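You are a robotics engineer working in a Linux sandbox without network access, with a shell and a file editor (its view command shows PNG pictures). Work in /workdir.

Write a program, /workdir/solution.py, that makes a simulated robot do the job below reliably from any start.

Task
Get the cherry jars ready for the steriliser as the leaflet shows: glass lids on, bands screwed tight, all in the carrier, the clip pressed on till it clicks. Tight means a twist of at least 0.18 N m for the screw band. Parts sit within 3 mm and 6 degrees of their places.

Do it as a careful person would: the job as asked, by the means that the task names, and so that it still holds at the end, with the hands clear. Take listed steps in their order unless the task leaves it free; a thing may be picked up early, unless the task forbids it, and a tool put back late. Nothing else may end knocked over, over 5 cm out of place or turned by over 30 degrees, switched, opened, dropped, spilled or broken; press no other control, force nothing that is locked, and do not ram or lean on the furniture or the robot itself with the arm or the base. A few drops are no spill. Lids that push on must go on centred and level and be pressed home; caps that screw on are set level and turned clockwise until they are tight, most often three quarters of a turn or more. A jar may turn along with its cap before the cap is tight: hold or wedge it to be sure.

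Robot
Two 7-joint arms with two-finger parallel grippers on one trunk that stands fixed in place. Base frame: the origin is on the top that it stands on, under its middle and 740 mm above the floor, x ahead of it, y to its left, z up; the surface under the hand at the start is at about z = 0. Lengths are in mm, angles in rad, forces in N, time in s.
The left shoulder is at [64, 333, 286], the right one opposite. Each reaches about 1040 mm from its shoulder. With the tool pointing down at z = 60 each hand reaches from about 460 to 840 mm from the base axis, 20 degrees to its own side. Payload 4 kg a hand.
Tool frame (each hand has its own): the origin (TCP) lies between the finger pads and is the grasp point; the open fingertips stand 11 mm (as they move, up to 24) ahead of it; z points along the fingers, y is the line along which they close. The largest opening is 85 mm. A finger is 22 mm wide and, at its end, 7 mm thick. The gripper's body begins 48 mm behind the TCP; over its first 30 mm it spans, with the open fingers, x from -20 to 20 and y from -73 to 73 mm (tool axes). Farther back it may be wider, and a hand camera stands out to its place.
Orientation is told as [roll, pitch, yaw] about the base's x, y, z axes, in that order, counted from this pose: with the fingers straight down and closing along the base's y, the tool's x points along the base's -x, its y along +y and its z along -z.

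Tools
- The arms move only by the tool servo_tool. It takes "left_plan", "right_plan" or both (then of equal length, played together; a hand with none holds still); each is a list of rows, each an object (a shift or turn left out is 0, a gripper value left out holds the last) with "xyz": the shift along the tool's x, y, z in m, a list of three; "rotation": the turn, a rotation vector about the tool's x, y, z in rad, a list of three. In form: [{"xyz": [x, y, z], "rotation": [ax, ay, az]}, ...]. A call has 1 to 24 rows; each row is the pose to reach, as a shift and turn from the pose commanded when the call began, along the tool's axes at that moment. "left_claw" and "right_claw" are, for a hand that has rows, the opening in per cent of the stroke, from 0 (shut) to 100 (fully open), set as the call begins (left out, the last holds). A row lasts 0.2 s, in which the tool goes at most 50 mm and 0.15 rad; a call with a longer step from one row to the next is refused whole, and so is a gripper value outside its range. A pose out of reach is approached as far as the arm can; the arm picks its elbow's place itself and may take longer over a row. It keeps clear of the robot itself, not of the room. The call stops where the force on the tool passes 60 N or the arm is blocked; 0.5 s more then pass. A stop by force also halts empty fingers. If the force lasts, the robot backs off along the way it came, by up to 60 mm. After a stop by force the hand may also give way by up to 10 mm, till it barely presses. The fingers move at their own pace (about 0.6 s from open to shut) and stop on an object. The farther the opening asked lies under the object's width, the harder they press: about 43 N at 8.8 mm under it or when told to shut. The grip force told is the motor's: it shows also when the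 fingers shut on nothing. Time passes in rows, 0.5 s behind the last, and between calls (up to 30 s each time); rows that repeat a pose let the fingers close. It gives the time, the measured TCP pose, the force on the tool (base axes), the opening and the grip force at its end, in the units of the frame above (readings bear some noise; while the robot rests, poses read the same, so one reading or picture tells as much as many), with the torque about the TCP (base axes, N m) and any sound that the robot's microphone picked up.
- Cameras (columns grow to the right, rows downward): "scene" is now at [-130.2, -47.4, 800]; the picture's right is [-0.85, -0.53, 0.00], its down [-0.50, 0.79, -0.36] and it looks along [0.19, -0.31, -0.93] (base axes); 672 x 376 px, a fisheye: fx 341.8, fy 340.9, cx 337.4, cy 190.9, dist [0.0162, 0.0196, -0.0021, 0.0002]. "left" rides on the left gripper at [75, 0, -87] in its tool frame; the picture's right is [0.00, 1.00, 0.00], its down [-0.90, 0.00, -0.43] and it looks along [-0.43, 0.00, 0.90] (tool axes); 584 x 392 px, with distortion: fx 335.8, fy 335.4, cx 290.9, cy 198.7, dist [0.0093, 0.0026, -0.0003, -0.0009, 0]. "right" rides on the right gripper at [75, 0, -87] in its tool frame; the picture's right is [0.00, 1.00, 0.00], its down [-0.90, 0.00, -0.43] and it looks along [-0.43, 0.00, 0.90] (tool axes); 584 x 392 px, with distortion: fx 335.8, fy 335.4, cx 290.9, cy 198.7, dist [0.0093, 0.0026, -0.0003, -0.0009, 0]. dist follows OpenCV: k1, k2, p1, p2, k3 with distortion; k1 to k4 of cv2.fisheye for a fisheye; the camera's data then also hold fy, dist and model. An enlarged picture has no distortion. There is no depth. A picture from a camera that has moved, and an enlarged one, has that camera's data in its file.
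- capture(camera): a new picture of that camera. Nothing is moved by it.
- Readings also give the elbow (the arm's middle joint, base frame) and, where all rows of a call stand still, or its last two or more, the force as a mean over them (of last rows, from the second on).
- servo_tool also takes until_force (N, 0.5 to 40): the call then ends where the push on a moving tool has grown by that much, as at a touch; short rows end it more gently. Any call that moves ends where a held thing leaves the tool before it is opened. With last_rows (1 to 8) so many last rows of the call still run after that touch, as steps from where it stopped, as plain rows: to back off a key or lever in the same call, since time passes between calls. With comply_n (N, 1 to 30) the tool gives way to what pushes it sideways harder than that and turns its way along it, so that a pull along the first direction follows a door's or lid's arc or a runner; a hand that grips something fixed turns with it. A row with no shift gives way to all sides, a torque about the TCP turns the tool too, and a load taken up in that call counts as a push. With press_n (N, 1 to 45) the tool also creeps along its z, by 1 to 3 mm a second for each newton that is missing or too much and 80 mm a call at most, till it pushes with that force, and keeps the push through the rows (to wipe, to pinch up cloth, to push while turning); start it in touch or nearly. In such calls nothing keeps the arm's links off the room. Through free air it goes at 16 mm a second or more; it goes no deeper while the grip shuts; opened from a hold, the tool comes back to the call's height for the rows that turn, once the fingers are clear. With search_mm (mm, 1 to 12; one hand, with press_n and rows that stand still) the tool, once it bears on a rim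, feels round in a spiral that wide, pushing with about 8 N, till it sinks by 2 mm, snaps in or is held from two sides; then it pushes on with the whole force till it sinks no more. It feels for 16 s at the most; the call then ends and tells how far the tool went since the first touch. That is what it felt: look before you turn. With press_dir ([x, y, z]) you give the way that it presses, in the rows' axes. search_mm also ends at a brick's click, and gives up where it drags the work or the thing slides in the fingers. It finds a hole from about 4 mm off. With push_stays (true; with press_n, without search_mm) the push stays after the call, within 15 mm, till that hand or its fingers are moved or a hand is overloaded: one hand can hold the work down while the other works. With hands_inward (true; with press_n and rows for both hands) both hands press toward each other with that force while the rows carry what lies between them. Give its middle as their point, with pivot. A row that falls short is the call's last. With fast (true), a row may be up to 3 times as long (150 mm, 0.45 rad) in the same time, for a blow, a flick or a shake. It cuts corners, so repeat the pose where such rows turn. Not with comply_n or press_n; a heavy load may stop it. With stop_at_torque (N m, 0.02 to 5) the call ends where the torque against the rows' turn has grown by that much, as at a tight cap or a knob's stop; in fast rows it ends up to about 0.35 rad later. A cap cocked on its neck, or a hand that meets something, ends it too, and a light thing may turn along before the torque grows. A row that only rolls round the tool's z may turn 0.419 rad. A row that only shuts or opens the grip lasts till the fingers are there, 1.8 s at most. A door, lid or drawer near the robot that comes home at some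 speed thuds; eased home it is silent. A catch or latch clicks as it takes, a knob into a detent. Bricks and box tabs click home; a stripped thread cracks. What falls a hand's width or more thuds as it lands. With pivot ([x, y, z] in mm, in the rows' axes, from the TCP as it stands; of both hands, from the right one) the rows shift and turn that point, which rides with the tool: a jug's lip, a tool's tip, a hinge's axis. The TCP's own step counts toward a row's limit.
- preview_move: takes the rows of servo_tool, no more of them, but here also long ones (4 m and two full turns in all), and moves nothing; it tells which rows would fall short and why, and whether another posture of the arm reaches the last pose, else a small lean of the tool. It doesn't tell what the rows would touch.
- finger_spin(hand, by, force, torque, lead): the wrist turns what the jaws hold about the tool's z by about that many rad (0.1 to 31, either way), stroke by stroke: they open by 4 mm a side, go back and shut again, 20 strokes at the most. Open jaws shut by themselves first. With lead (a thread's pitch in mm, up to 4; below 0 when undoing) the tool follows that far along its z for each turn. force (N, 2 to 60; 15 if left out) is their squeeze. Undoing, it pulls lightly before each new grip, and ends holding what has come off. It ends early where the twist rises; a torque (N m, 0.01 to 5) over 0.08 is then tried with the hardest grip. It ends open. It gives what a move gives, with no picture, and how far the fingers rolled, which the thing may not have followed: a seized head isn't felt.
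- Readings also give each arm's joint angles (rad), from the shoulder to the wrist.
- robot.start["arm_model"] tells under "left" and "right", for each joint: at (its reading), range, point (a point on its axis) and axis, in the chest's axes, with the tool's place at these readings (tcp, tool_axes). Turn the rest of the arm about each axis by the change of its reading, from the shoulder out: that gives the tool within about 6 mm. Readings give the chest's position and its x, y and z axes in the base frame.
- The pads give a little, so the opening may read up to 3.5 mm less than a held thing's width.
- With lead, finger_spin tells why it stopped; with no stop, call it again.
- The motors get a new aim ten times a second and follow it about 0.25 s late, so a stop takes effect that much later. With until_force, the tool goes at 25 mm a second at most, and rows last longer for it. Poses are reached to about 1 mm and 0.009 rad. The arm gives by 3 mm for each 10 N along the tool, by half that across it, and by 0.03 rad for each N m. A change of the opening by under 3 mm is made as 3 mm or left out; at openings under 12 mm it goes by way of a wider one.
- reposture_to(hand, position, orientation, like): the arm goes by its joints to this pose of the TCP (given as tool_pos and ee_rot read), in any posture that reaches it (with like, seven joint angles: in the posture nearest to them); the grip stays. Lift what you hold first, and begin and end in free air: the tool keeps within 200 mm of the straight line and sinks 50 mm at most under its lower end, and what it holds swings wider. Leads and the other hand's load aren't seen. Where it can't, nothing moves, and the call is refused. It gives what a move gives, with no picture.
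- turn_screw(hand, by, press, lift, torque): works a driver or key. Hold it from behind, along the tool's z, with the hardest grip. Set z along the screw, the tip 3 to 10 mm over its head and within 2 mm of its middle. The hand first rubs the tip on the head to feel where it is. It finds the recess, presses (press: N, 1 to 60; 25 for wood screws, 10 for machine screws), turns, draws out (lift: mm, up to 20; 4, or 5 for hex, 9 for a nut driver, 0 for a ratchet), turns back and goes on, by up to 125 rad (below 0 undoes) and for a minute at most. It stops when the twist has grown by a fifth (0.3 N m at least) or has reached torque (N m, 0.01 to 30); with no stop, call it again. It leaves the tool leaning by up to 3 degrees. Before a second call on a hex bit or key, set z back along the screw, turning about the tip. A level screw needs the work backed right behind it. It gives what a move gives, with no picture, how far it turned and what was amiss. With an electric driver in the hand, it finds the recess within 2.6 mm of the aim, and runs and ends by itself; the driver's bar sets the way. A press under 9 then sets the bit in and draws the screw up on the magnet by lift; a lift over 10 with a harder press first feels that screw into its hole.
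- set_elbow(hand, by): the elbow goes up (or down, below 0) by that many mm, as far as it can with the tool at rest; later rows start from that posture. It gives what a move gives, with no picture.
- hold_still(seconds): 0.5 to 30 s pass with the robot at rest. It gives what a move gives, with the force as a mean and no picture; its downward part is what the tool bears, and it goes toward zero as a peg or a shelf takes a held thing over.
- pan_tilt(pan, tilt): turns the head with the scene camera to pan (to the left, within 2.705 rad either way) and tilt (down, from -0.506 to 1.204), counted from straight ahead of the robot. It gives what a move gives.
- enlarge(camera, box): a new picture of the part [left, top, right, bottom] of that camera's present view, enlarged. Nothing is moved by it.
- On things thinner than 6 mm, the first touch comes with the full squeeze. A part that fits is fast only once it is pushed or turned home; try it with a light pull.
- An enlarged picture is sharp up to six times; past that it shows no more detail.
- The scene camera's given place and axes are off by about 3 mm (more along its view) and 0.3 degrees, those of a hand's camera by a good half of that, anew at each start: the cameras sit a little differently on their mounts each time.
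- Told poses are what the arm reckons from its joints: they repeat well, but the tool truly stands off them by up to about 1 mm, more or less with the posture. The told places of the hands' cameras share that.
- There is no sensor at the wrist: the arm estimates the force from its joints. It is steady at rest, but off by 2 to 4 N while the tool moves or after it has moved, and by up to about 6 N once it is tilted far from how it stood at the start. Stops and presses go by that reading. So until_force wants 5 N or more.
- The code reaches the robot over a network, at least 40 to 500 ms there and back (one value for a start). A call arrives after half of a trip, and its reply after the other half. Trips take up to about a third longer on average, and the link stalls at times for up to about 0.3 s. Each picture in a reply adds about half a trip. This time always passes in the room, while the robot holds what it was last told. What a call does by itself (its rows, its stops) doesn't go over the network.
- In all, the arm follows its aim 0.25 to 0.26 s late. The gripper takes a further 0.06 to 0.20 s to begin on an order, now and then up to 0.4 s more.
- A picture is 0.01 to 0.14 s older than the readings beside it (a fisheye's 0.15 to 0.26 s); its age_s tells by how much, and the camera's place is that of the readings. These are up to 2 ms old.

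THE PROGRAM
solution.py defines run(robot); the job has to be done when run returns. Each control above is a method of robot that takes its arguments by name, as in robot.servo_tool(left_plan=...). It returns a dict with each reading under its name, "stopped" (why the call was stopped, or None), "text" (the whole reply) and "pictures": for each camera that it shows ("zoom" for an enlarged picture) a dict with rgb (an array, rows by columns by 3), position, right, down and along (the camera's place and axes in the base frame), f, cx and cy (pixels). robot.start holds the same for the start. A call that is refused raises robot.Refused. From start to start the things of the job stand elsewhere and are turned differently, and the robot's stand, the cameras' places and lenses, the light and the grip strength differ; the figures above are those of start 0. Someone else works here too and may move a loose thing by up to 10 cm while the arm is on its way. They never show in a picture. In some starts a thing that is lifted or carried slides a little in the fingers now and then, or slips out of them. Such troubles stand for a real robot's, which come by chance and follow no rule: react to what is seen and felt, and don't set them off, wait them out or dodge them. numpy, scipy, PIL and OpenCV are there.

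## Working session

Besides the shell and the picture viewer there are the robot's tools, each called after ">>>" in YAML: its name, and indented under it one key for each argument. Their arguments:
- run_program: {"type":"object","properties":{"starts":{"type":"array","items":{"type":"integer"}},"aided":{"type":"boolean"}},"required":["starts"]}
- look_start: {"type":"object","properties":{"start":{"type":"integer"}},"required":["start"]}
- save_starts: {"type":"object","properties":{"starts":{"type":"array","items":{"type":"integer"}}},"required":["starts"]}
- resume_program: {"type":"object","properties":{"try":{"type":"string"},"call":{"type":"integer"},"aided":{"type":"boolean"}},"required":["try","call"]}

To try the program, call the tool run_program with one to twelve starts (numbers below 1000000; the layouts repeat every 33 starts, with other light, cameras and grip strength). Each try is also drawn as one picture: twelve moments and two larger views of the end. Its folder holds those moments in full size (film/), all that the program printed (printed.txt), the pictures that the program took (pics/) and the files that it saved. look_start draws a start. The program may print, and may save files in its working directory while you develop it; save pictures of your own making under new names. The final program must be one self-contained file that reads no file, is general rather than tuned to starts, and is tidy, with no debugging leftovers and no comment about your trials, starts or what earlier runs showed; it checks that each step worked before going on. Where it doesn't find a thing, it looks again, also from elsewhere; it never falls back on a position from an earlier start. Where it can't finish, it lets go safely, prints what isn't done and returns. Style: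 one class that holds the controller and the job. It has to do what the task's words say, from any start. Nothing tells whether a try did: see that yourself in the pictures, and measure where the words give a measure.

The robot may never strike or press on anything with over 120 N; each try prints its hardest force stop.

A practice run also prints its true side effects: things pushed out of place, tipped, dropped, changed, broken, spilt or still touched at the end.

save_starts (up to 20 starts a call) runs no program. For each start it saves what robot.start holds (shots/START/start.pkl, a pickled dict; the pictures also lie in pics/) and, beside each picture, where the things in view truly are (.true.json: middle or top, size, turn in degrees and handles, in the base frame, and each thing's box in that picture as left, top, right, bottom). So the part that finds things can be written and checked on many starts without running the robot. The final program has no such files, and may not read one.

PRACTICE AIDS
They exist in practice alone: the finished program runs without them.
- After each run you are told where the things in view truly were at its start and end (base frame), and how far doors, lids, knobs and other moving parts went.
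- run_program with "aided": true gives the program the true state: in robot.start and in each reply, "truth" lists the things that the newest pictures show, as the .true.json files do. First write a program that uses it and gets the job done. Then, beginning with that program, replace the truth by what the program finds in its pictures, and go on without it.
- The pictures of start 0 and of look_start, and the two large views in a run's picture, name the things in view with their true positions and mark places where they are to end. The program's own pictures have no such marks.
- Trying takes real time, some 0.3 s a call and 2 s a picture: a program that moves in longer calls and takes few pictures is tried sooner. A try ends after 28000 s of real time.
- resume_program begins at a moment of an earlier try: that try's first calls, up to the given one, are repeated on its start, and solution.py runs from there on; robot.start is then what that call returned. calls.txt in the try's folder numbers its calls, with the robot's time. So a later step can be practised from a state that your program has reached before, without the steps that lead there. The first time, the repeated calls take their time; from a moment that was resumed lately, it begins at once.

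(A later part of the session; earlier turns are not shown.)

View /workdir/runs/023_start40/film.png

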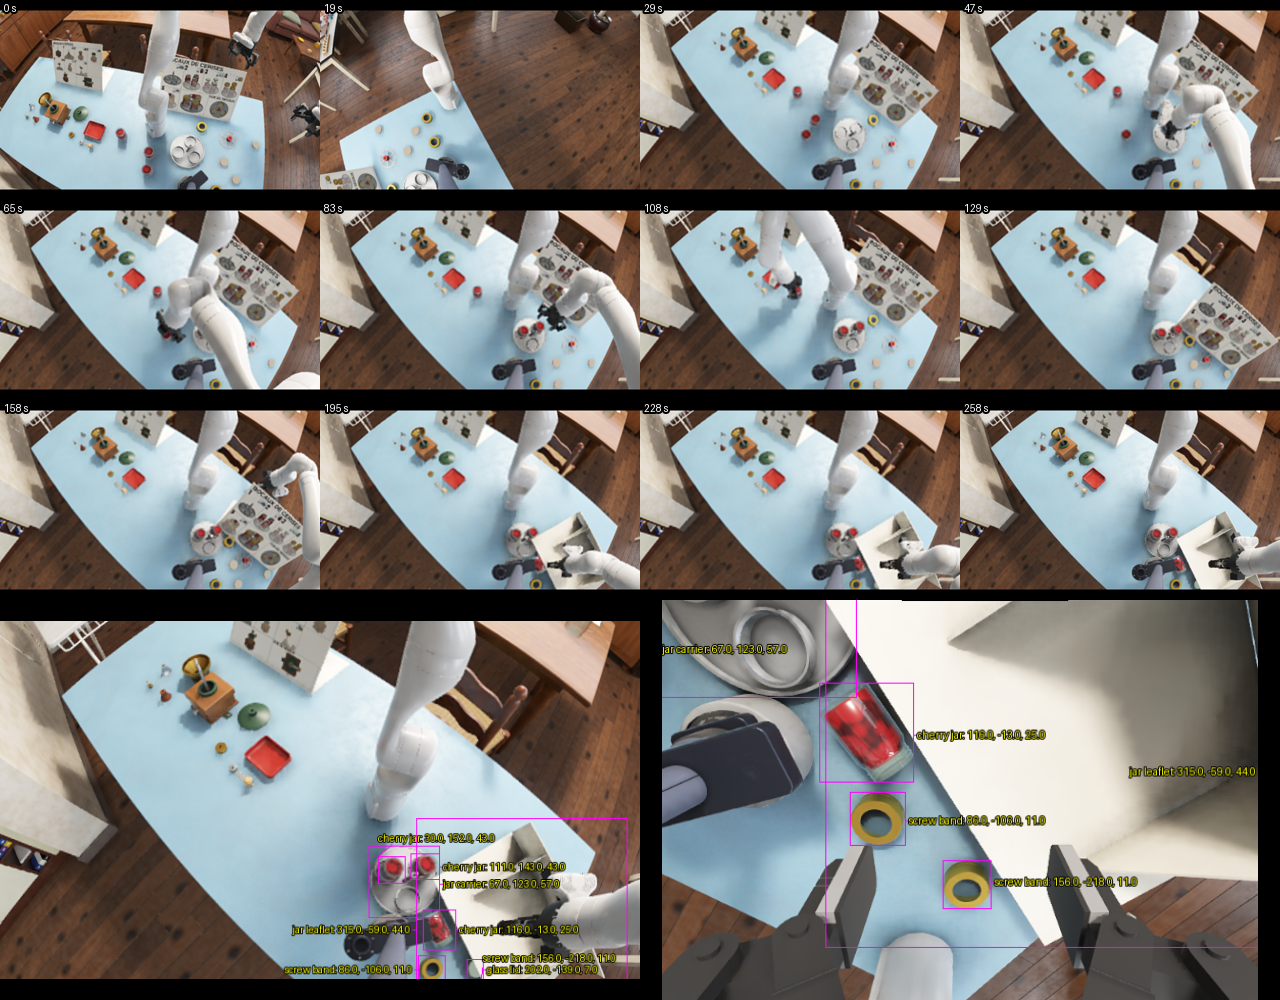

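```bash
cd /workdir && cat > dev/sh.py <<'E'
import pickle,cv2,numpy as np
def load(d):
    L=[]
    with open(f'/workdir/runs/{d}/shots.pkl','rb') as f:
        while True:
            try: s=pickle.load(f)
            except EOFError: break
            L.append(s)
    return L
def pic(s):
    p=dict(s['pic']); p['rgb']=cv2.imdecode(p['rgb'],1); return p
E
python - <<'E'
import sys; sys.path.insert(0,'/workdir/dev')
from sh import *
L=load('023_start37')
for s in L[:6]: print(s['n'],s['who'],s['cam'],[(t['name']) for t in s['truth']])
print(L[3]['truth'][-1])
E
sed -n 1,30p runs/023_start33/log.txt | cut -c1-260
```

```text
3 picture<survey left ['jar carrier', 'cherry jar', 'glass lid', 'cherry jar', 'glass lid', 'cherry jar', 'glass lid', 'screw band', 'screw band', 'screw band', 'spring clip']
4 picture<survey right ['jar carrier', 'cherry jar', 'glass lid', 'cherry jar', 'glass lid', 'cherry jar', 'glass lid', 'screw band', 'screw band', 'screw band', 'spring clip']
6 picture<survey scene ['jar carrier', 'cherry jar', 'glass lid', 'cherry jar', 'glass lid', 'cherry jar', 'glass lid', 'screw band', 'screw band', 'screw band', 'spring clip']
8 picture<survey scene ['jar carrier', 'cherry jar', 'glass lid', 'cherry jar', 'glass lid', 'cherry jar', 'glass lid', 'screw band', 'screw band', 'screw band', 'spring clip']
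10 picture<survey scene ['jar carrier', 'cherry jar', 'glass lid', 'cherry jar', 'glass lid', 'cherry jar', 'glass lid', 'screw band', 'screw band', 'screw band', 'spring clip']
16 picture<take<fetch right ['jar carrier', 'cherry jar', 'glass lid', 'cherry jar', 'glass lid', 'cherry jar', 'glass lid', 'screw band', 'screw band', 'screw band', 'spring clip', 'scrap dish', 'crank', 'jar leaflet']
{'name': 'spring clip', 'centre': [337.0, -6.0, 14.0], 'size': [104.0, 104.0, 28.0], 'yaw': 81.0, 'tilt': 0, 'foot_top_z': [0.0, 28.0]}
1 4s swing<travel<park L 0 {} [528.1, 417.2, 421.5] [-0.003, 0.002, 2.129] F [-0.3, 0.6, -0.9] Tz 0.07 w 85.3 
2 8s swing<travel<park L 0 {} [234.3, 689.9, 430.3] [0.002, -0.004, -2.025] F [-0.2, -0.1, -1.5] Tz 0.13 w 85.3 
3 16s swing<travel<park R 0 {} [234.4, -690.4, 430.2] [-0.005, 0.0, 2.016] F [1.3, 0.3, -0.6] Tz 0.07 w 85.3 
4 picture<survey PIC left
5 picture<survey PIC right
6 survey pan_tilt {'pan': -1.4, 'tilt': 1.2} []
7 picture<survey PIC scene
8 survey pan_tilt {'pan': 0, 'tilt': 1.0} []
9 picture<survey PIC scene
10 survey pan_tilt {'pan': 1.4, 'tilt': 1.2} []
11 picture<survey PIC scene
SURVEY [('jar', [10.0, -183.0, 39.0], 40.0, 0), ('lid', [509.0, -452.0, 7.0], -80.0, 0), ('jar', [109.0, -4.0, 39.0], 32.0, 0), ('lid', [395.0, -307.0, 7.0], -29.0, 0), ('jar', [225.0, 58.0, 39.0], 151.0, 0), ('lid', [218.0, -323.0, 7.0], 31.0, 0), ('band', [3
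12 29s swing<travel<send L 0 {} [441.9, 348.4, 308.9] [0.0, -0.002, 1.998] F [-1.2, 0.9, 0.1] Tz 0.01 w 85.3 
13 32s swing<travel<send L 0 {} [318.9, 84.6, 256.9] [-0.145, -0.016, 0.3] F [-1.4, 2.1, 0.3] Tz 0.17 w 85.3 ['stops so far: 1, the hardest at 71 N', 'stopped (left hand): the force on the tool passed its limit at 71 N (the readings are from after the stop); t
14 33s rise L 1 {} [319.6, 84.2, 299.3] [0.019, -0.025, 0.292] F [-1.0, -0.9, -1.2] Tz 0.1 w 85.3 ['stops so far: 1, the hardest at 71 N']
   err [ 0.7 -0.4 -0.7]
15 35s swing<travel<send L 0 {} [307.8, 59.2, 294.9] [-0.112, -0.054, 0.136] F [-1.5, 0.7, -0.5] Tz 0.23 w 85.6 ['stops so far: 2, the hardest at 85 N', 'stopped (left hand): the force on the tool passed its limit at 85 N (the readings are from after the stop)
16 36s rise L 2 {} [307.6, 57.7, 381.1] [0.012, -0.061, 0.124] F [-0.9, -0.2, 0.1] Tz 0.07 w 85.3 ['stops so far: 2, the hardest at 85 N']
   err [-0.2 -1.5  1.1]
17 38s swing<travel<send L 0 {} [224.9, 57.3, 200.5] [0.0, 0.0, -0.262] F [-0.4, -2.0, 1.9] Tz 0.01 w 85.6 ['stops so far: 2, the hardest at 85 N']
18 reachable<fetch preview_move {} ['every row is in reach']
19 40s take L 2 {'left_claw': 84.7} [224.8, 58.2, 139.8] [0.012, 0.0, -0.266] F [-2.5, 0.1, 1.7] Tz 0.21 w 72.9 ['stops so far: 2, the hardest at 85 N']
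   err [-0.2  0.2 -0.2]
20 picture<take<fetch PIC left
LOOSE jar [225.  58.   0.] [179.  66.   0.   0.]
21 42s rise L 1 {} [224.6, 58.7, 175.5] [0.003, -0.004, -0.265] F [-0.6, 0.2, -0.3] Tz 0.12 w 72.4 ['stops so far: 2, the hardest at 85 N']
   err [-0.4  0.7  0.5]
22 56s swing<travel<send L 0 {} [109.3, -3.6, 200.4] [0.0, 0.0, -2.356] F [-0.6, 0.7, 0.1] Tz 0.04 w 72.4 ['stops so far: 2, the hardest at 85 N']
23 reachable<fetch preview_move {} ['every row is in reach']
24 57s take L 2 {'left_claw': 84.7} [108.9, -4.1, 139.3] [0.0, 0.0, -2.356] F [-0.2, 0.3, -0.2] Tz 0.09 w 72.4 ['stops so far: 2, the hardest at 85 N']
```

```bash
cd /workdir && for s in 16 34 61 38 48 39; do echo "== $s"; grep -E "press_clip|PUT clip" runs/023_start$s/log.txt | cut -c1-220; done
```

```text
== 16
PUT clip high 1.8 [276.   61.   92.5] [276.  61.  94.   0.]
425 890s press_clip R 2 {'right_claw': 0} [276.4, 60.9, 174.7] [0.0, 0.002, -0.527] F [-1.1, 0.5, 3.1] Tz 0.01 w 0.0 
426 893s press_clip R 8 {'until_force': 8} [276.2, 61.0, 145.8] [0.0, 0.002, -0.527] F [0.4, 0.4, 2.1] Tz 0.01 w 0.0 ["stopped in row 8 (right hand): the force on the tool changed by as much as was asked; the commanded p
427 895s press_clip R 5 {'press_n': 15} [276.5, 61.3, 145.7] [0.002, 0.0, -0.527] F [-1.2, -3.0, 15.5] Tz -0.02 w 0.0 
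428 896s press_clip R 5 {'press_n': 25} [276.5, 61.4, 145.6] [0.004, 0.0, -0.527] F [-2.8, -5.9, 25.6] Tz -0.03 w 0.0 
429 898s press_clip R 5 {'press_n': 35} [276.6, 61.5, 145.5] [0.004, 0.0, -0.527] F [-4.2, -8.7, 35.5] Tz -0.02 w 0.0 
430 900s press_clip R 5 {'press_n': 45} [276.2, 61.0, 144.6] [0.004, -0.002, -0.527] F [-5.0, -11.4, 45.8] Tz -0.04 w 0.0 ['heard: snap']
432 904s grip<press_clip R 1 {'right_claw': 100.0} [275.6, 61.1, 213.0] [-0.002, -0.002, -0.527] F [-1.4, 0.5, 0.2] Tz -0.06 w 85.1 
433 picture<press_clip PIC right
== 34
PUT clip high 1.7 [213.   45.   92.5] [213.  45.  94.   0.]
407 713s press_clip R 2 {'right_claw': 0} [213.2, 45.0, 174.5] [0.002, -0.002, 2.618] F [-1.4, 1.1, 1.7] Tz -0.06 w 0.0 
408 715s press_clip R 8 {'until_force': 8} [213.0, 45.7, 145.6] [0.0, 0.0, 2.62] F [-0.3, 0.6, 1.7] Tz 0.02 w 0.0 ["stopped in row 8 (right hand): the force on the tool changed by as much as was asked; the commanded pose
409 717s press_clip R 5 {'press_n': 15} [213.1, 46.0, 145.5] [-0.002, 0.0, 2.62] F [-1.7, -2.5, 14.7] Tz -0.02 w 0.0 
410 719s press_clip R 5 {'press_n': 25} [213.1, 46.1, 145.4] [-0.003, 0.0, 2.62] F [-2.4, -3.9, 24.7] Tz -0.01 w 0.0 
411 720s press_clip R 5 {'press_n': 35} [212.7, 45.6, 144.6] [-0.003, 0.0, 2.62] F [-3.4, -8.0, 35.5] Tz -0.01 w 0.0 ['heard: snap']
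412 722s press_clip R 5 {'press_n': 45} [212.8, 45.7, 144.6] [-0.003, 0.0, 2.62] F [-4.1, -10.5, 44.2] Tz -0.02 w 0.0 
414 725s grip<press_clip R 1 {'right_claw': 100.0} [213.2, 45.6, 215.6] [0.0, -0.002, 2.618] F [-2.2, 0.9, 0.6] Tz -0.09 w 85.2 
415 picture<press_clip PIC right
== 61
PUT clip high 1.3 [ 388.  -154.    92.5] [ 388. -154.   94.    0.]
408 709s press_clip R 2 {'right_claw': 0} [387.3, -153.8, 175.2] [0.0, -0.002, 2.623] F [0.2, -1.2, 1.3] Tz -0.1 w 0.0 
409 711s press_clip R 8 {'until_force': 8} [387.7, -153.8, 145.7] [0.0, 0.0, 2.622] F [0.9, -1.4, 2.0] Tz -0.14 w 0.0 ["stopped in row 8 (right hand): the force on the tool changed by as much as was asked; the commanded 
410 712s press_clip R 5 {'press_n': 15} [388.1, -153.8, 145.6] [-0.002, 0.0, 2.622] F [-1.8, -3.1, 15.2] Tz -0.13 w 0.0 
411 714s press_clip R 5 {'press_n': 25} [388.1, -153.8, 145.5] [-0.004, 0.002, 2.622] F [-2.5, -4.7, 24.0] Tz -0.14 w 0.0 
412 715s press_clip R 5 {'press_n': 35} [388.1, -153.7, 145.4] [-0.004, 0.004, 2.622] F [-5.0, -6.2, 35.3] Tz -0.14 w 0.0 
413 717s press_clip R 5 {'press_n': 45} [387.9, -154.0, 144.5] [-0.002, 0.002, 2.623] F [-8.5, -6.5, 46.0] Tz -0.1 w 0.0 ['heard: snap']
415 720s grip<press_clip R 1 {'right_claw': 100.0} [387.3, -154.0, 216.2] [-0.002, 0.0, 2.621] F [1.1, 1.1, 0.1] Tz -0.2 w 85.2 
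416 picture<press_clip PIC right
== 38
PUT clip high 1.7 [227.  -94.   92.5] [228. -94.  94.   0.]
440 808s press_clip R 2 {'right_claw': 0} [228.3, -93.6, 174.7] [0.002, 0.0, -0.787] F [1.0, -0.6, 0.2] Tz 0.27 w 0.0 
441 810s press_clip R 8 {'until_force': 8} [227.9, -93.6, 146.0] [0.002, 0.0, -0.787] F [2.8, 1.7, 1.0] Tz 0.24 w 0.0 ["stopped in row 8 (right hand): the force on the tool changed by as much as was asked; the commanded 
442 812s press_clip R 5 {'press_n': 15} [228.0, -93.4, 145.7] [0.003, -0.002, -0.785] F [1.1, -1.3, 16.8] Tz 0.23 w 0.0 
443 813s press_clip R 5 {'press_n': 25} [227.4, -93.9, 144.8] [0.003, -0.002, -0.785] F [-0.5, -3.3, 25.1] Tz 0.26 w 0.0 ['heard: snap']
444 815s press_clip R 5 {'press_n': 35} [227.4, -93.8, 144.8] [0.003, -0.002, -0.785] F [-1.6, -5.6, 36.2] Tz 0.26 w 0.0 
445 816s press_clip R 5 {'press_n': 45} [227.4, -93.7, 144.8] [0.003, -0.002, -0.785] F [-2.3, -7.9, 47.0] Tz 0.27 w 0.0 
447 819s grip<press_clip R 1 {'right_claw': 100.0} [228.4, -94.0, 218.0] [0.005, 0.0, -0.787] F [1.5, 1.5, -0.8] Tz 0.08 w 84.8 
448 picture<press_clip PIC right
== 48
PUT clip high 1.6 [ 339.  -148.    92.5] [ 339. -149.   94.    0.]
390 700s press_clip R 2 {'right_claw': 0} [339.4, -148.0, 174.4] [0.0, 0.002, -1.051] F [0.2, -1.7, -0.3] Tz -0.17 w 0.0 
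391 702s press_clip R 8 {'until_force': 8} [339.1, -147.6, 146.0] [0.0, 0.002, -1.051] F [-0.5, -0.2, 1.2] Tz 0.05 w 0.0 ["stopped in row 8 (right hand): the force on the tool changed by as much as was asked; the command
392 704s press_clip R 5 {'press_n': 15} [339.5, -147.6, 145.8] [0.004, 0.001, -1.051] F [-3.1, -0.1, 14.5] Tz 0.05 w 0.0 
393 705s press_clip R 5 {'press_n': 25} [338.8, -147.4, 144.8] [0.004, 0.001, -1.051] F [-5.7, -0.9, 23.0] Tz -0.01 w 0.0 ['heard: snap']
394 707s press_clip R 5 {'press_n': 35} [338.8, -147.4, 144.7] [0.005, 0.001, -1.051] F [-6.9, -2.9, 34.1] Tz 0.0 w 0.0 
395 708s press_clip R 5 {'press_n': 45} [338.9, -147.4, 144.7] [0.007, 0.0, -1.049] F [-9.3, -4.5, 46.2] Tz 0.0 w 0.0 
397 711s grip<press_clip R 1 {'right_claw': 100.0} [339.4, -148.2, 216.2] [0.002, 0.002, -1.051] F [0.9, 1.5, -0.7] Tz -0.15 w 85.2 
398 picture<press_clip PIC right
== 39
PUT clip high 1.9 [132.  -12.   92.5] [132. -12.  94.   0.]
513 940s press_clip L 2 {'left_claw': 0} [131.4, -11.8, 174.9] [-0.004, 0.0, -3.14] F [0.7, 2.2, 1.7] Tz -0.12 w 0.0 ['stops so far: 4, the hardest at 85 N']
514 942s press_clip L 8 {'until_force': 8} [132.0, -11.6, 145.9] [-0.002, 0.0, -3.14] F [-0.9, 0.3, 1.6] Tz -0.11 w 0.0 ['stops so far: 4, the hardest at 85 N', "stopped in row 8 (left hand): the force on the tool change
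515 944s press_clip L 5 {'press_n': 15} [132.0, -11.8, 145.7] [0.0, 0.0, -3.14] F [-1.6, 3.5, 15.1] Tz -0.11 w 0.0 ['stops so far: 4, the hardest at 85 N']
516 945s press_clip L 5 {'press_n': 25} [132.0, -11.9, 145.6] [0.0, 0.0, -3.14] F [-2.0, 6.3, 24.8] Tz -0.11 w 0.0 ['stops so far: 4, the hardest at 85 N']
517 947s press_clip L 5 {'press_n': 35} [131.7, -11.3, 144.8] [0.0, 0.0, -3.14] F [-1.9, 7.3, 34.7] Tz 0.01 w 0.0 ['heard: snap', 'stops so far: 4, the hardest at 85 N']
518 949s press_clip L 5 {'press_n': 45} [131.7, -11.3, 144.8] [0.0, 0.0, -3.14] F [-2.3, 9.8, 44.1] Tz 0.01 w 0.0 ['stops so far: 4, the hardest at 85 N']
520 952s grip<press_clip L 1 {'left_claw': 100.0} [131.6, -11.2, 216.4] [0.005, -0.001, -3.14] F [1.5, -0.1, -1.1] Tz -0.17 w 85.3 ['stops so far: 4, the hardest at 85 N']
521 picture<press_clip PIC left
```

```bash
cd /workdir && grep -E "HELD" runs/023_start*/log.txt | sed 's/runs.023_//; s/.log.txt//; s/array//' | awk '{printf "%s | ", $0; if (NR%3==0) print ""}' | cut -c1-220
```

```text
start16:HELD jar (([ 0.2,  0.4, -0.1]), np.float64(0.0)) | start16:HELD jar (([-0.2, -0.2, -0.4]), np.float64(0.0)) | start16:HELD jar (([-0.1, -0.5, -0.1]), np.float64(0.0)) | 
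start16:HELD lid (([-0.4,  0.2, -0.3]), np.float64(1.0)) | start16:HELD lid (([-1. , -0. , -0.2]), np.float64(1.0)) | start16:HELD lid (([ 0.4, -0.3,  0.4]), np.float64(1.0)) | 
start16:HELD band (([0.1, 0.8, 6.8]), np.float64(0.0)) | start16:HELD band (([ 0.2, -0.5, -0.5]), np.float64(0.0)) | start16:HELD band (([-0.3, -0.3, -0.6]), np.float64(0.0)) | 
start16:HELD clip (([ 0.2, -0.4, -0. ]), np.float64(0.0)) | start33:HELD jar (([-1.1,  0. ,  0.3]), np.float64(0.0)) | start33:HELD jar (([ 0.4, -0.2, -0.5]), np.float64(0.0)) | 
start33:HELD jar (([ 0.7, -1. , -0.2]), np.float64(0.0)) | start33:HELD lid (([0.5, 0.9, 0.2]), np.float64(0.0)) | start33:HELD lid (([0. , 0.3, 0.3]), np.float64(0.0)) | 
start33:HELD lid (([-0.3, -0.4,  0.1]), np.float64(1.0)) | start33:HELD band (([0.1, 0.3, 0.7]), np.float64(0.0)) | start33:HELD band (([ 0.5,  0. , -0.5]), np.float64(0.0)) | 
start33:HELD band (([ 0.4, -0.2, -0.4]), np.float64(0.0)) | start34:HELD jar (([ 0.5, -0.2, -0.2]), np.float64(0.0)) | start34:HELD jar (([-0.4,  1. , -2.7]), np.float64(1.0)) | 
start34:HELD jar (([ 0.1,  0.7, -1. ]), np.float64(0.0)) | start34:HELD lid (([-0.1, -0.3, -0. ]), np.float64(0.0)) | start34:HELD lid (([ 0.8, -0.4, -0.2]), np.float64(2.0)) | 
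start34:HELD lid (([-0.5, -0.8, -0.8]), np.float64(0.0)) | start34:HELD band (([-0.5, -0.6, -0.2]), np.float64(1.0)) | start34:HELD band (([-0.2, -0.4,  0.3]), np.float64(0.0)) | 
start34:HELD band (([-0.5, -0.6,  0.6]), np.float64(0.0)) | start34:HELD clip (([ 0.4,  0. , -0.1]), np.float64(0.0)) | start37:HELD jar (([ 0. , -0.1, -0.7]), np.float64(0.0)) | 
start37:HELD jar (([ 0.4,  0.3, -0.3]), np.float64(0.0)) | start38:HELD jar (([0.6, 0. , 0.4]), np.float64(0.0)) | start38:HELD jar (([-0.9, -0.3, -5.9]), np.float64(3.0)) | 
start38:HELD jar (([ 0.3,  0.7, -0.4]), np.float64(0.0)) | start38:HELD lid (([0.5, 0.3, 0.3]), np.float64(0.0)) | start38:HELD lid (([ 0.2, -1.7, -2.9]), np.float64(0.0)) | 
start38:HELD lid (([ 0.4, -1. , -0.3]), np.float64(1.0)) | start38:HELD band (([-0.7, -0.7,  0.2]), np.float64(0.0)) | start38:HELD band (([-0.1,  0.5,  0.5]), np.float64(0.0)) | 
start38:HELD band (([1.1, 0.6, 6. ]), np.float64(0.0)) | start38:HELD clip (([ 0.3, -0.1,  0.5]), np.float64(0.0)) | start39:HELD jar (([-0.2,  0.1,  0.1]), np.float64(0.0)) | 
start39:HELD jar (([ 0.6, -1.2, -0.3]), np.float64(0.0)) | start39:HELD jar (([ 0.8,  0.4, -0.3]), np.float64(0.0)) | start39:HELD lid (([-0.8,  0.1,  0.1]), np.float64(0.0)) | 
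start39:HELD lid (([-0.3, -0.6, -1.3]), np.float64(1.0)) | start39:HELD lid (([ 0.6, -0.2, -0.2]), np.float64(0.0)) | start39:HELD band (([-0.6,  0.2, -0.1]), np.float64(0.0)) | 
start39:HELD band (([ 0.1,  1.1, -9. ]), np.float64(1.0)) | start39:HELD band (([ 0. , -0. , -0.1]), np.float64(0.0)) | start39:HELD clip (([-0.1, -0.2, -0.5]), np.float64(0.0)) | 
start40:HELD jar (([0. , 0.8, 0.2]), np.float64(0.0)) | start40:HELD jar (([ 0.6,  0. , -0.3]), np.float64(0.0)) | start40:HELD jar (([-0.4,  0.6, -0.8]), np.float64(0.0)) | 
start40:HELD jar (([  0.7,   1.3, -13.8]), np.float64(89.0)) | start44:HELD jar (([ 0.3,  0.4, -0.1]), np.float64(0.0)) | start44:HELD jar (([ 0.7, -0.2, -0.2]), np.float64(0.0)) | 
start44:HELD jar (([-0.1, -0.3,  0.1]), np.float64(0.0)) | start44:HELD lid (([-0.7, -0.1, -0.6]), np.float64(0.0)) | start44:HELD lid (([ 1.2, -0.4, -0.3]), np.float64(0.0)) | 
start44:HELD lid (([1. , 0.2, 0.8]), np.float64(0.0)) | start44:HELD band (([-0.1, -0.6, -0.4]), np.float64(0.0)) | start44:HELD band (([ 0.9, -0.2,  0.5]), np.float64(0.0)) | 
start44:HELD band (([ 0.9, -0.4, -0. ]), np.float64(0.0)) | start46:HELD jar (([ 0. , -0.8, -0.3]), np.float64(0.0)) | start46:HELD jar (([1.1, 0.4, 0.1]), np.float64(0.0)) | 
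start46:HELD jar (([-0.2, -0. ,  0.3]), np.float64(0.0)) | start46:HELD lid (([-0.4,  0.2,  0.4]), np.float64(1.0)) | start46:HELD lid (([-0. ,  0.3,  0.2]), np.float64(0.0)) | 
start46:HELD lid (([0.4, 0.2, 0.3]), np.float64(0.0)) | start46:HELD band (([ 0.4,  0.2, -0.4]), np.float64(0.0)) | start46:HELD band (([-0. ,  0.5, -0.2]), np.float64(0.0)) | 
start46:HELD band (([-0.1, -0.7,  0.7]), np.float64(0.0)) | start48:HELD jar (([ 0.2, -0.6, -0.6]), np.float64(0.0)) | start48:HELD jar (([ 0.7,  1. , -0.3]), np.float64(0.0)) | 
start48:HELD jar (([ 0.8, -0.2,  0.9]), np.float64(0.0)) | start48:HELD lid (([-0.2,  0.7, -0.2]), np.float64(0.0)) | start48:HELD lid (([ 0.3, -0.5, -0.3]), np.float64(1.0)) | 
start48:HELD lid (([ 0.7, -0.5,  0.8]), np.float64(0.0)) | start48:HELD band (([ 0.3,  0.2, -0.3]), np.float64(0.0)) | start48:HELD band (([0.4, 0.6, 0.4]), np.float64(0.0)) | 
start48:HELD band (([ 0. ,  0.8, -0.8]), np.float64(0.0)) | start48:HELD clip (([ 0.3, -0.6, -0.1]), np.float64(0.0)) | start60:HELD jar (([-0.6,  0.8, -0.8]), np.float64(0.0)) | 
start60:HELD jar (([ 1. ,  0.6, -0.4]), np.float64(0.0)) | start60:HELD jar (([ 1.2, -0.1,  0.5]), np.float64(0.0)) | start60:HELD jar (([ 0.1,  0.7, -0. ]), np.float64(0.0)) | 
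start60:HELD lid (([ 0.3, -0.1,  0.4]), np.float64(0.0)) | start61:HELD jar (([-0.7,  0.1, -0.2]), np.float64(0.0)) | start61:HELD jar (([-1.2,  0.1, -0. ]), np.float64(0.0)) | 
start61:HELD jar (([-0.6, -0.2, -0.6]), np.float64(0.0)) | start61:HELD lid (([ 0.3, -0.6, -0. ]), np.float64(0.0)) | start61:HELD lid (([0.5, 0.1, 0.7]), np.float64(1.0)) | 
start61:HELD lid (([-0. ,  0.3,  0.2]), np.float64(0.0)) | start61:HELD band (([-0. , -0.5,  0.4]), np.float64(0.0)) | start61:HELD band (([-0.2, -0.1,  0.1]), np.float64(0.0)) | 
start61:HELD band (([0.5, 0.8, 0.1]), np.float64(0.0)) | start61:HELD band (([-0.2, -0.6,  0.3]), np.float64(0.0)) | start61:HELD clip (([-0.8, -0.1,  0.3]), np.float64(0.0)) | 
```

```bash
cd /workdir && grep -E "left the tool|heard" runs/023_start*/log.txt | sed 's/runs.023_//; s/.log.txt//' | cut -c1-250; grep LOOSE runs/023_start*/log.txt | python -c "
import sys,re,numpy as np
for l in sys.stdin:
    v=[float(x) for x in re.findall(r'-?\d+\.\d*',l.split('LOOSE')[1])]
    if len(v)<7 or np.hypot(v[0]-v[3],v[1]-v[4])>3: print(l.strip())
"
```

```text
start16:107 209s put<fetch R 20 {} [516.9, -180.4, 159.4] [-0.003, -0.002, 2.416] F [-1.5, -1.7, 1.3] Tz -0.04 w 0.0 ['stopped in row 6 (right hand): the held thing left the tool; the commanded pose is now the measured one']
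start16:430 900s press_clip R 5 {'press_n': 45} [276.2, 61.0, 144.6] [0.004, -0.002, -0.527] F [-5.0, -11.4, 45.8] Tz -0.04 w 0.0 ['heard: snap']
start34:411 720s press_clip R 5 {'press_n': 35} [212.7, 45.6, 144.6] [-0.003, 0.0, 2.62] F [-3.4, -8.0, 35.5] Tz -0.01 w 0.0 ['heard: snap']
start37:60 132s grip<put<fetch L 1 {'left_claw': 84.7} [329.5, 359.2, 178.8] [0.016, -0.529, -3.046] F [-1.7, 0.8, 2.3] Tz 0.09 w 72.4 ['heard: thud', 'stops so far: 1, the hardest at 60 N']
start38:216 374s tighten<screw R 8 {} [180.8, -88.3, 202.4] [-0.001, 0.002, -0.009] F [1.7, 1.3, -0.5] Tz 0.15 w 0.0 ['stopped in row 5 (right hand): the held thing left the tool; the commanded pose is now the measured one']
start38:443 813s press_clip R 5 {'press_n': 25} [227.4, -93.9, 144.8] [0.003, -0.002, -0.785] F [-0.5, -3.3, 25.1] Tz 0.26 w 0.0 ['heard: snap']
start39:90 170s put<fetch L 16 {} [254.8, -363.5, 43.9] [0.002, -0.173, -1.835] F [0.1, 1.6, 0.1] Tz 0.03 w 0.0 ['stopped in row 1 (left hand): the held thing left the tool; the commanded pose is now the measured one']
start39:462 861s roll<tighten R 10 {'stop_at_torque': 0.4} [201.6, 16.0, 106.9] [0.009, 0.011, 0.007] F [1.3, 0.2, -0.5] Tz 0.09 w 0.0 ['stops so far: 2, the hardest at 85 N', 'stopped in row 10 (right hand): the held thing left the tool; the command
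start39:517 947s press_clip L 5 {'press_n': 35} [131.7, -11.3, 144.8] [0.0, 0.0, -3.14] F [-1.9, 7.3, 34.7] Tz 0.01 w 0.0 ['heard: snap', 'stops so far: 4, the hardest at 85 N']
start44:253 412s roll<tighten R 10 {'stop_at_torque': 0.4} [303.0, -86.4, 99.0] [0.016, 0.021, 1.391] F [1.2, 0.5, -1.0] Tz 0.0 w 0.0 ['stopped in row 4 (right hand): the held thing left the tool; the commanded pose is now the measured one']
start46:329 569s tighten L 2 {'left_claw': 82.4} [232.6, -10.9, 164.6] [-0.011, -1.152, -2.436] F [3.7, 3.1, -3.5] Tz 0.23 w 70.8 ['stops so far: 1, the hardest at 93 N', 'stopped in row 2 (left hand): the held thing left the tool; the commanded pose
start48:393 705s press_clip R 5 {'press_n': 25} [338.8, -147.4, 144.8] [0.004, 0.001, -1.051] F [-5.7, -0.9, 23.0] Tz -0.01 w 0.0 ['heard: snap']
start60:137 252s put<fetch R 22 {} [280.6, -601.5, 156.3] [0.004, 0.005, 2.656] F [-1.7, -1.4, -0.2] Tz 0.06 w 15.2 ['heard: thud', 'stops so far: 4, the hardest at 89 N', 'stopped in row 5 (right hand): the held thing left the tool; the commanded po
start61:413 717s press_clip R 5 {'press_n': 45} [387.9, -154.0, 144.5] [-0.002, 0.002, 2.623] F [-8.5, -6.5, 46.0] Tz -0.1 w 0.0 ['heard: snap']
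runs/023_start16/log.txt:LOOSE jar [470. 167.   0.] [436. 218.   0.   0.]
runs/023_start33/log.txt:LOOSE jar [225.  58.   0.] [179.  66.   0.   0.]
runs/023_start33/log.txt:LOOSE band [354. -29.   0.] [309.  -91.    0.5   0. ]
runs/023_start33/log.txt:LOOSE band [ 298. -547.    0.] [ 2.98e+02 -5.47e+02  5.00e-01  0.00e+00]
runs/023_start33/log.txt:LOOSE band [ 659. -303.    0.] [ 6.59e+02 -3.03e+02  5.00e-01  0.00e+00]
runs/023_start34/log.txt:LOOSE lid [ 170. -206.    0.] [ 159. -151.    0.    0.]
runs/023_start37/log.txt:LOOSE jar [446. 324.   0.] [413. 307. -11.  91.]
runs/023_start37/log.txt:LOOSE jar [413. 307.   0.] [364. 292. -11.  91.]
runs/023_start37/log.txt:LOOSE jar [364. 292.   0.] [359. 290.   3.  88.]
runs/023_start37/log.txt:LOOSE jar [359. 290.   0.] [351. 284.   8.  86.]
runs/023_start37/log.txt:LOOSE jar [351. 284.   0.] [326. 266.  -3.  89.]
runs/023_start37/log.txt:LOOSE jar [326. 266.   0.] [271. 196.   1.  80.]
runs/023_start37/log.txt:LOOSE jar [271. 196.   0.] None
runs/023_start39/log.txt:LOOSE lid [ 453. -219.    0.] [ 535. -245.    0.    0.]
runs/023_start39/log.txt:LOOSE lid [ 441. -125.    0.] [ 431. -171.    0.    0.]
runs/023_start39/log.txt:LOOSE band [ 383. -165.    0.] [ 376.  -202.     0.5    0. ]
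runs/023_start39/log.txt:LOOSE band [ 573. -123.    0.] [ 5.73e+02 -1.23e+02  5.00e-01  0.00e+00]
runs/023_start39/log.txt:LOOSE clip [451. -31.   0.] None
runs/023_start39/log.txt:LOOSE clip [ 218. -195.    0.] [ 202. -223.    0.    0.]
runs/023_start40/log.txt:LOOSE jar [340. 260.   0.] [391. 298. -14.  91.]
runs/023_start40/log.txt:LOOSE jar [391. 298.   0.] [397. 298. -13.  90.]
runs/023_start40/log.txt:LOOSE lid [218. -29.   0.] [198. -36.   0.   0.]
runs/023_start44/log.txt:LOOSE band [ 623. -198.    0.] [ 6.23e+02 -1.98e+02  5.00e-01  0.00e+00]
runs/023_start46/log.txt:LOOSE band [ 624. -112.    0.] [ 6.24e+02 -1.12e+02  5.00e-01  0.00e+00]
runs/023_start48/log.txt:LOOSE band [ 520. -411.    0.] [ 5.20e+02 -4.11e+02  5.00e-01  0.00e+00]
runs/023_start60/log.txt:LOOSE jar [221.  -7.   0.] None
runs/023_start61/log.txt:LOOSE band [ 231. -542.    0.] [ 2.31e+02 -5.42e+02  5.00e-01  0.00e+00]
```

```bash
cd /workdir && p(){ awk -v a=$2 -v b=$3 '{ if ($1+0>=a && $1+0<=b) on=1; if ($1+0>b) on=0; if (on && $1!="err") print }' runs/023_start$1/log.txt | cut -c1-${4:-240}; }; p 16 102 120 420; echo; p 38 213 240; echo; p 39 85 101; echo; p 60 130 140
```

```text
102 picture<take<fetch PIC right
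LOOSE lid [ 529. -206.    0.] [ 529. -206.    0.    0.]
103 200s take R 1 {} [529.4, -206.0, 107.3] [0.002, -0.002, 2.353] F [-0.9, -2.5, 2.4] Tz 0.04 w 66.9 
104 204s take R 8 {'until_force': 10} [528.8, -206.1, 27.5] [0.002, -0.002, 2.353] F [-0.2, -0.8, 3.5] Tz -0.05 w 66.9 
105 206s grip<take<fetch R 1 {'right_claw': 0.0} [528.8, -206.1, 27.5] [0.0, -0.002, 2.353] F [0.0, -0.8, 3.5] Tz -0.08 w 46.1 
106 208s rise R 1 {} [529.3, -206.5, 42.6] [0.0, -0.002, 2.353] F [-0.3, -0.6, -0.5] Tz -0.13 w 46.1 
107 209s put<fetch R 20 {} [516.9, -180.4, 159.4] [-0.003, -0.002, 2.416] F [-1.5, -1.7, 1.3] Tz -0.04 w 0.0 ['stopped in row 6 (right hand): the held thing left the tool; the commanded pose is now the measured one']
108 211s grip<put<fetch R 1 {'right_claw': 77.6} [516.9, -180.3, 159.6] [-0.003, -0.002, 2.416] F [-1.7, -1.3, 0.4] Tz -0.02 w 66.4 
109 212s rise R 1 {} [517.5, -180.7, 174.8] [-0.003, -0.002, 2.416] F [-0.8, -1.7, 0.3] Tz -0.01 w 66.4 
110 217s swing<travel<park R 0 {} [234.0, -690.0, 429.8] [-0.003, -0.002, 2.025] F [1.2, 0.7, 1.8] Tz -0.04 w 66.4 
111 picture<survey<put<fetch PIC left
112 picture<survey<put<fetch PIC right
113 survey<put<fetch pan_tilt {'pan': -1.4, 'tilt': 1.2} []
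114 picture<survey<put<fetch PIC scene
115 survey<put<fetch pan_tilt {'pan': 0, 'tilt': 1.0} []
116 picture<survey<put<fetch PIC scene
117 survey<put<fetch pan_tilt {'pan': 1.4, 'tilt': 1.2} []
118 picture<survey<put<fetch PIC scene
SURVEY [('jar', [230.0, 54.0, 43.0], -141.0, 0), ('lid', [306.0, 24.0, 83.0], 130.0, 0), ('jar', [306.0, 24.0, 43.0], -55.0, 0), ('lid', [315.0, -317.0, 7.0], 79.0, 0), ('jar', [295.0, 106.0, 43.0], -20.0, 0), ('lid', [566.0, -168.0, 7.0], 116.0, 0), ('band', [500.0, 70.0, 11.0], 111.0, 0), ('band', [316.0, -160.0, 11.0], 83.0, 0), ('band', [207.0, -294.0, 11.0], -73.0, 0), ('clip', [497.0, -89.0, 14.0], -80.0, 0)]
119 235s swing<travel<send R 0 {} [566.0, -167.6, 199.7] [-0.002, 0.002, -0.787] F [0.0, -3.1, 1.3] Tz 0.02 w 66.4 
120 reachable<fetch preview_move {} ['every row is in reach']

213 369s tighten R 2 {'right_claw': 75.3} [180.8, -89.4, 133.2] [0.0, 0.0, -0.107] F [1.6, 0.2, 0.4] Tz 0.28 w 64.4 
214 371s tighten R 4 {'until_force': 10} [181.2, -88.6, 97.4] [-0.002, 0.0, -0.101] F [2.1, 0.0, 0.4] Tz 0.32 w 64.4 
215 373s grip<tighten<screw R 1 {'right_claw': 0.0} [181.2, -89.5, 98.5] [0.0, 0.0, -0.101] F [2.0, 0.2, -0.8] Tz 0.25 w 54.8 
216 374s tighten<screw R 8 {} [180.8, -88.3, 202.4] [-0.001, 0.002, -0.009] F [1.7, 1.3, -0.5] Tz 0.15 w 0.0 ['stopped in row 5 (right hand): the held thing left the tool; the commanded pose is now the measured one']
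217 375s tighten L 2 {'left_claw': 82.4} [221.2, -40.8, 163.8] [-0.002, -1.147, -2.264] F [-2.0, 2.2, 1.4] Tz 0.27 w 70.4 
218 picture<tighten<screw PIC left
219 379s tighten L 7 {'until_force': 10} [183.1, -86.6, 137.8] [0.0, -1.147, -2.265] F [-1.1, 2.2, 1.4] Tz 0.17 w 70.4 
220 380s grip<tighten<screw L 1 {'left_claw': 0.0} [183.3, -86.4, 137.8] [0.0, -1.147, -2.265] F [-0.8, 2.3, 1.1] Tz 0.15 w 0.0 
221 picture<tighten<screw PIC left
222 382s roll<tighten R 5 {'stop_at_torque': 0.4} [180.6, -88.2, 202.3] [-0.002, 0.002, -0.26] F [1.5, 1.9, -0.4] Tz 0.19 w 0.0 
223 384s grip<tighten<screw R 1 {'right_claw': 75.3} [180.6, -88.1, 202.2] [-0.002, 0.002, -0.26] F [1.5, 1.9, -0.4] Tz 0.18 w 64.4 
224 385s roll<tighten R 5 {} [180.5, -88.1, 202.1] [0.0, 0.002, 0.241] F [2.4, 1.0, -0.8] Tz 0.18 w 64.4 
225 386s grip<tighten<screw R 1 {'right_claw': 0.0} [180.5, -88.1, 202.1] [0.0, 0.002, 0.241] F [2.5, 1.0, -0.7] Tz 0.19 w 0.0 
226 389s roll<tighten R 10 {'stop_at_torque': 0.4} [180.5, -87.9, 202.9] [-0.002, 0.002, -0.26] F [1.6, 0.9, -1.2] Tz 0.16 w 0.0 
227 391s grip<tighten<screw R 1 {'right_claw': 75.3} [180.4, -88.1, 202.1] [-0.002, 0.002, -0.26] F [1.8, 0.9, -1.0] Tz 0.16 w 64.0 
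228 392s roll<tighten R 5 {} [180.7, -88.1, 202.1] [0.002, 0.002, 0.241] F [1.7, 0.5, -0.9] Tz 0.24 w 64.0 
229 394s grip<tighten<screw R 1 {'right_claw': 0.0} [180.7, -88.1, 202.0] [0.002, 0.002, 0.241] F [1.6, 0.4, -0.9] Tz 0.25 w 0.0 
230 396s roll<tighten R 10 {'stop_at_torque': 0.4} [180.9, -87.8, 202.3] [0.0, 0.0, -0.257] F [0.6, 0.3, 0.6] Tz 0.08 w 0.0 
231 397s grip<tighten<screw R 1 {'right_claw': 75.3} [180.9, -87.8, 202.3] [0.0, 0.0, -0.257] F [0.6, 0.3, 0.6] Tz 0.08 w 64.0 
232 399s roll<tighten R 5 {} [180.8, -87.8, 202.2] [0.003, 0.0, 0.239] F [0.7, 0.8, 0.4] Tz 0.15 w 64.0 
233 400s grip<tighten<screw R 1 {'right_claw': 0.0} [180.9, -87.8, 202.1] [0.002, 0.0, 0.239] F [0.8, 0.9, 0.4] Tz 0.17 w 0.0 
234 403s roll<tighten R 10 {'stop_at_torque': 0.4} [180.8, -88.3, 201.9] [0.0, 0.0, -0.256] F [1.5, 1.1, -0.4] Tz 0.13 w 0.0 
235 404s grip<tighten<screw R 1 {'right_claw': 75.3} [181.2, -88.6, 202.4] [0.002, 0.0, -0.256] F [1.7, 0.8, 0.2] Tz 0.12 w 64.0 
236 406s roll<tighten R 5 {} [181.1, -88.6, 202.4] [0.004, 0.0, 0.239] F [2.1, 1.1, -0.1] Tz 0.22 w 64.0 
237 407s grip<tighten<screw R 1 {'right_claw': 0.0} [181.2, -88.8, 202.4] [0.0, 0.002, 0.239] F [1.7, 1.3, 0.2] Tz 0.28 w 0.0 
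238 410s roll<tighten R 10 {'stop_at_torque': 0.4} [181.1, -88.6, 202.1] [-0.002, 0.0, -0.258] F [1.7, 1.7, 0.3] Tz 0.13 w 0.0 
239 411s grip<tighten<screw R 1 {'right_claw': 75.3} [181.1, -88.6, 202.1] [-0.002, 0.0, -0.258] F [1.7, 1.7, 0.3] Tz 0.14 w 64.0 
240 413s roll<tighten R 5 {} [181.1, -88.6, 202.0] [0.0, 0.0, 0.241] F [1.4, 1.3, -1.0] Tz 0.13 w 64.0 

85 picture<take<fetch PIC left
LOOSE lid [ 254. -366.    0.] [ 254. -366.    0.    0.]
86 162s take L 1 {} [254.9, -363.1, 108.0] [0.002, -0.171, -1.834] F [-1.4, 0.2, -0.3] Tz 0.11 w 65.5 
87 166s take L 8 {'until_force': 10} [254.5, -363.5, 27.7] [0.0, -0.171, -1.836] F [0.0, 0.5, 0.4] Tz -0.05 w 65.5 
88 168s grip<take<fetch L 1 {'left_claw': 0.0} [254.5, -363.6, 27.8] [0.001, -0.171, -1.836] F [-0.1, 0.6, 0.4] Tz -0.04 w 45.2 
89 169s rise L 1 {} [254.9, -363.5, 43.6] [0.002, -0.171, -1.835] F [0.0, 2.0, -0.5] Tz -0.17 w 35.6 
90 170s put<fetch L 16 {} [254.8, -363.5, 43.9] [0.002, -0.173, -1.835] F [0.1, 1.6, 0.1] Tz 0.03 w 0.0 ['stopped in row 1 (left hand): the held thing left the tool; the commanded pose is now the measured one']
91 171s grip<put<fetch L 1 {'left_claw': 77.6} [254.7, -363.2, 43.7] [0.002, -0.171, -1.835] F [-0.3, 1.4, -0.1] Tz 0.07 w 66.3 
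92 173s rise L 3 {} [255.4, -363.3, 173.3] [0.002, -0.171, -1.835] F [-0.6, 1.7, 1.6] Tz 0.04 w 66.3 
93 178s swing<travel<park L 0 {} [639.7, 276.0, 328.6] [0.085, -0.032, -1.932] F [0.1, 0.0, -0.9] Tz -0.09 w 66.3 
94 183s swing<travel<park L 0 {} [234.2, 689.8, 429.4] [-0.002, 0.0, -2.021] F [-0.7, 0.6, -0.1] Tz 0.02 w 66.3 
95 picture<survey<put<fetch PIC left
96 picture<survey<put<fetch PIC right
97 survey<put<fetch pan_tilt {'pan': -1.4, 'tilt': 1.2} []
98 picture<survey<put<fetch PIC scene
99 survey<put<fetch pan_tilt {'pan': 0, 'tilt': 1.0} []
100 picture<survey<put<fetch PIC scene
101 survey<put<fetch pan_tilt {'pan': 1.4, 'tilt': 1.2} []

130 reachable<fetch preview_move {} ['every row is in reach']
131 243s take R 2 {'right_claw': 77.6} [269.8, -609.3, 117.0] [-0.002, -0.004, 2.621] F [-0.1, -1.5, 0.2] Tz 0.15 w 65.0 ['stops so far: 4, the hardest at 89 N']
132 picture<take<fetch PIC right
LOOSE lid [ 270. -609.    0.] [ 270. -609.    0.    0.]
133 244s take R 1 {} [270.0, -608.8, 107.4] [0.0, 0.0, 2.622] F [-0.8, 0.3, -0.5] Tz 0.18 w 65.0 ['stops so far: 4, the hardest at 89 N']
134 248s take R 8 {'until_force': 10} [269.7, -609.1, 27.9] [-0.002, -0.002, 2.622] F [-1.3, -1.0, 0.7] Tz 0.08 w 65.0 ['stops so far: 4, the hardest at 89 N']
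135 250s grip<take<fetch R 1 {'right_claw': 0.0} [269.7, -608.9, 28.1] [-0.002, -0.002, 2.622] F [-1.1, -0.6, 0.8] Tz 0.06 w 45.6 ['stops so far: 4, the hardest at 89 N']
136 250s rise R 1 {} [269.9, -608.5, 42.7] [-0.002, -0.002, 2.622] F [0.5, -2.0, -1.5] Tz 0.02 w 45.6 ['stops so far: 4, the hardest at 89 N']
137 252s put<fetch R 22 {} [280.6, -601.5, 156.3] [0.004, 0.005, 2.656] F [-1.7, -1.4, -0.2] Tz 0.06 w 15.2 ['heard: thud', 'stops so far: 4, the hardest at 89 N', 'stopped in row 5 (right hand): the held thing left the tool; the commanded 
138 253s grip<put<fetch R 1 {'right_claw': 77.6} [280.9, -601.3, 156.0] [0.002, 0.003, 2.656] F [-1.9, -1.4, 0.5] Tz 0.05 w 66.5 ['stops so far: 4, the hardest at 89 N']
139 254s rise R 1 {} [280.5, -601.2, 174.6] [0.002, 0.005, 2.656] F [-0.9, -0.2, 0.8] Tz 0.03 w 66.5 ['stops so far: 4, the hardest at 89 N']
140 258s swing<travel<park R 0 {} [234.2, -689.9, 430.1] [0.0, -0.002, 2.025] F [-1.6, -1.4, -0.9] Tz 0.09 w 66.5 ['stops so far: 4, the hardest at 89 N']
```

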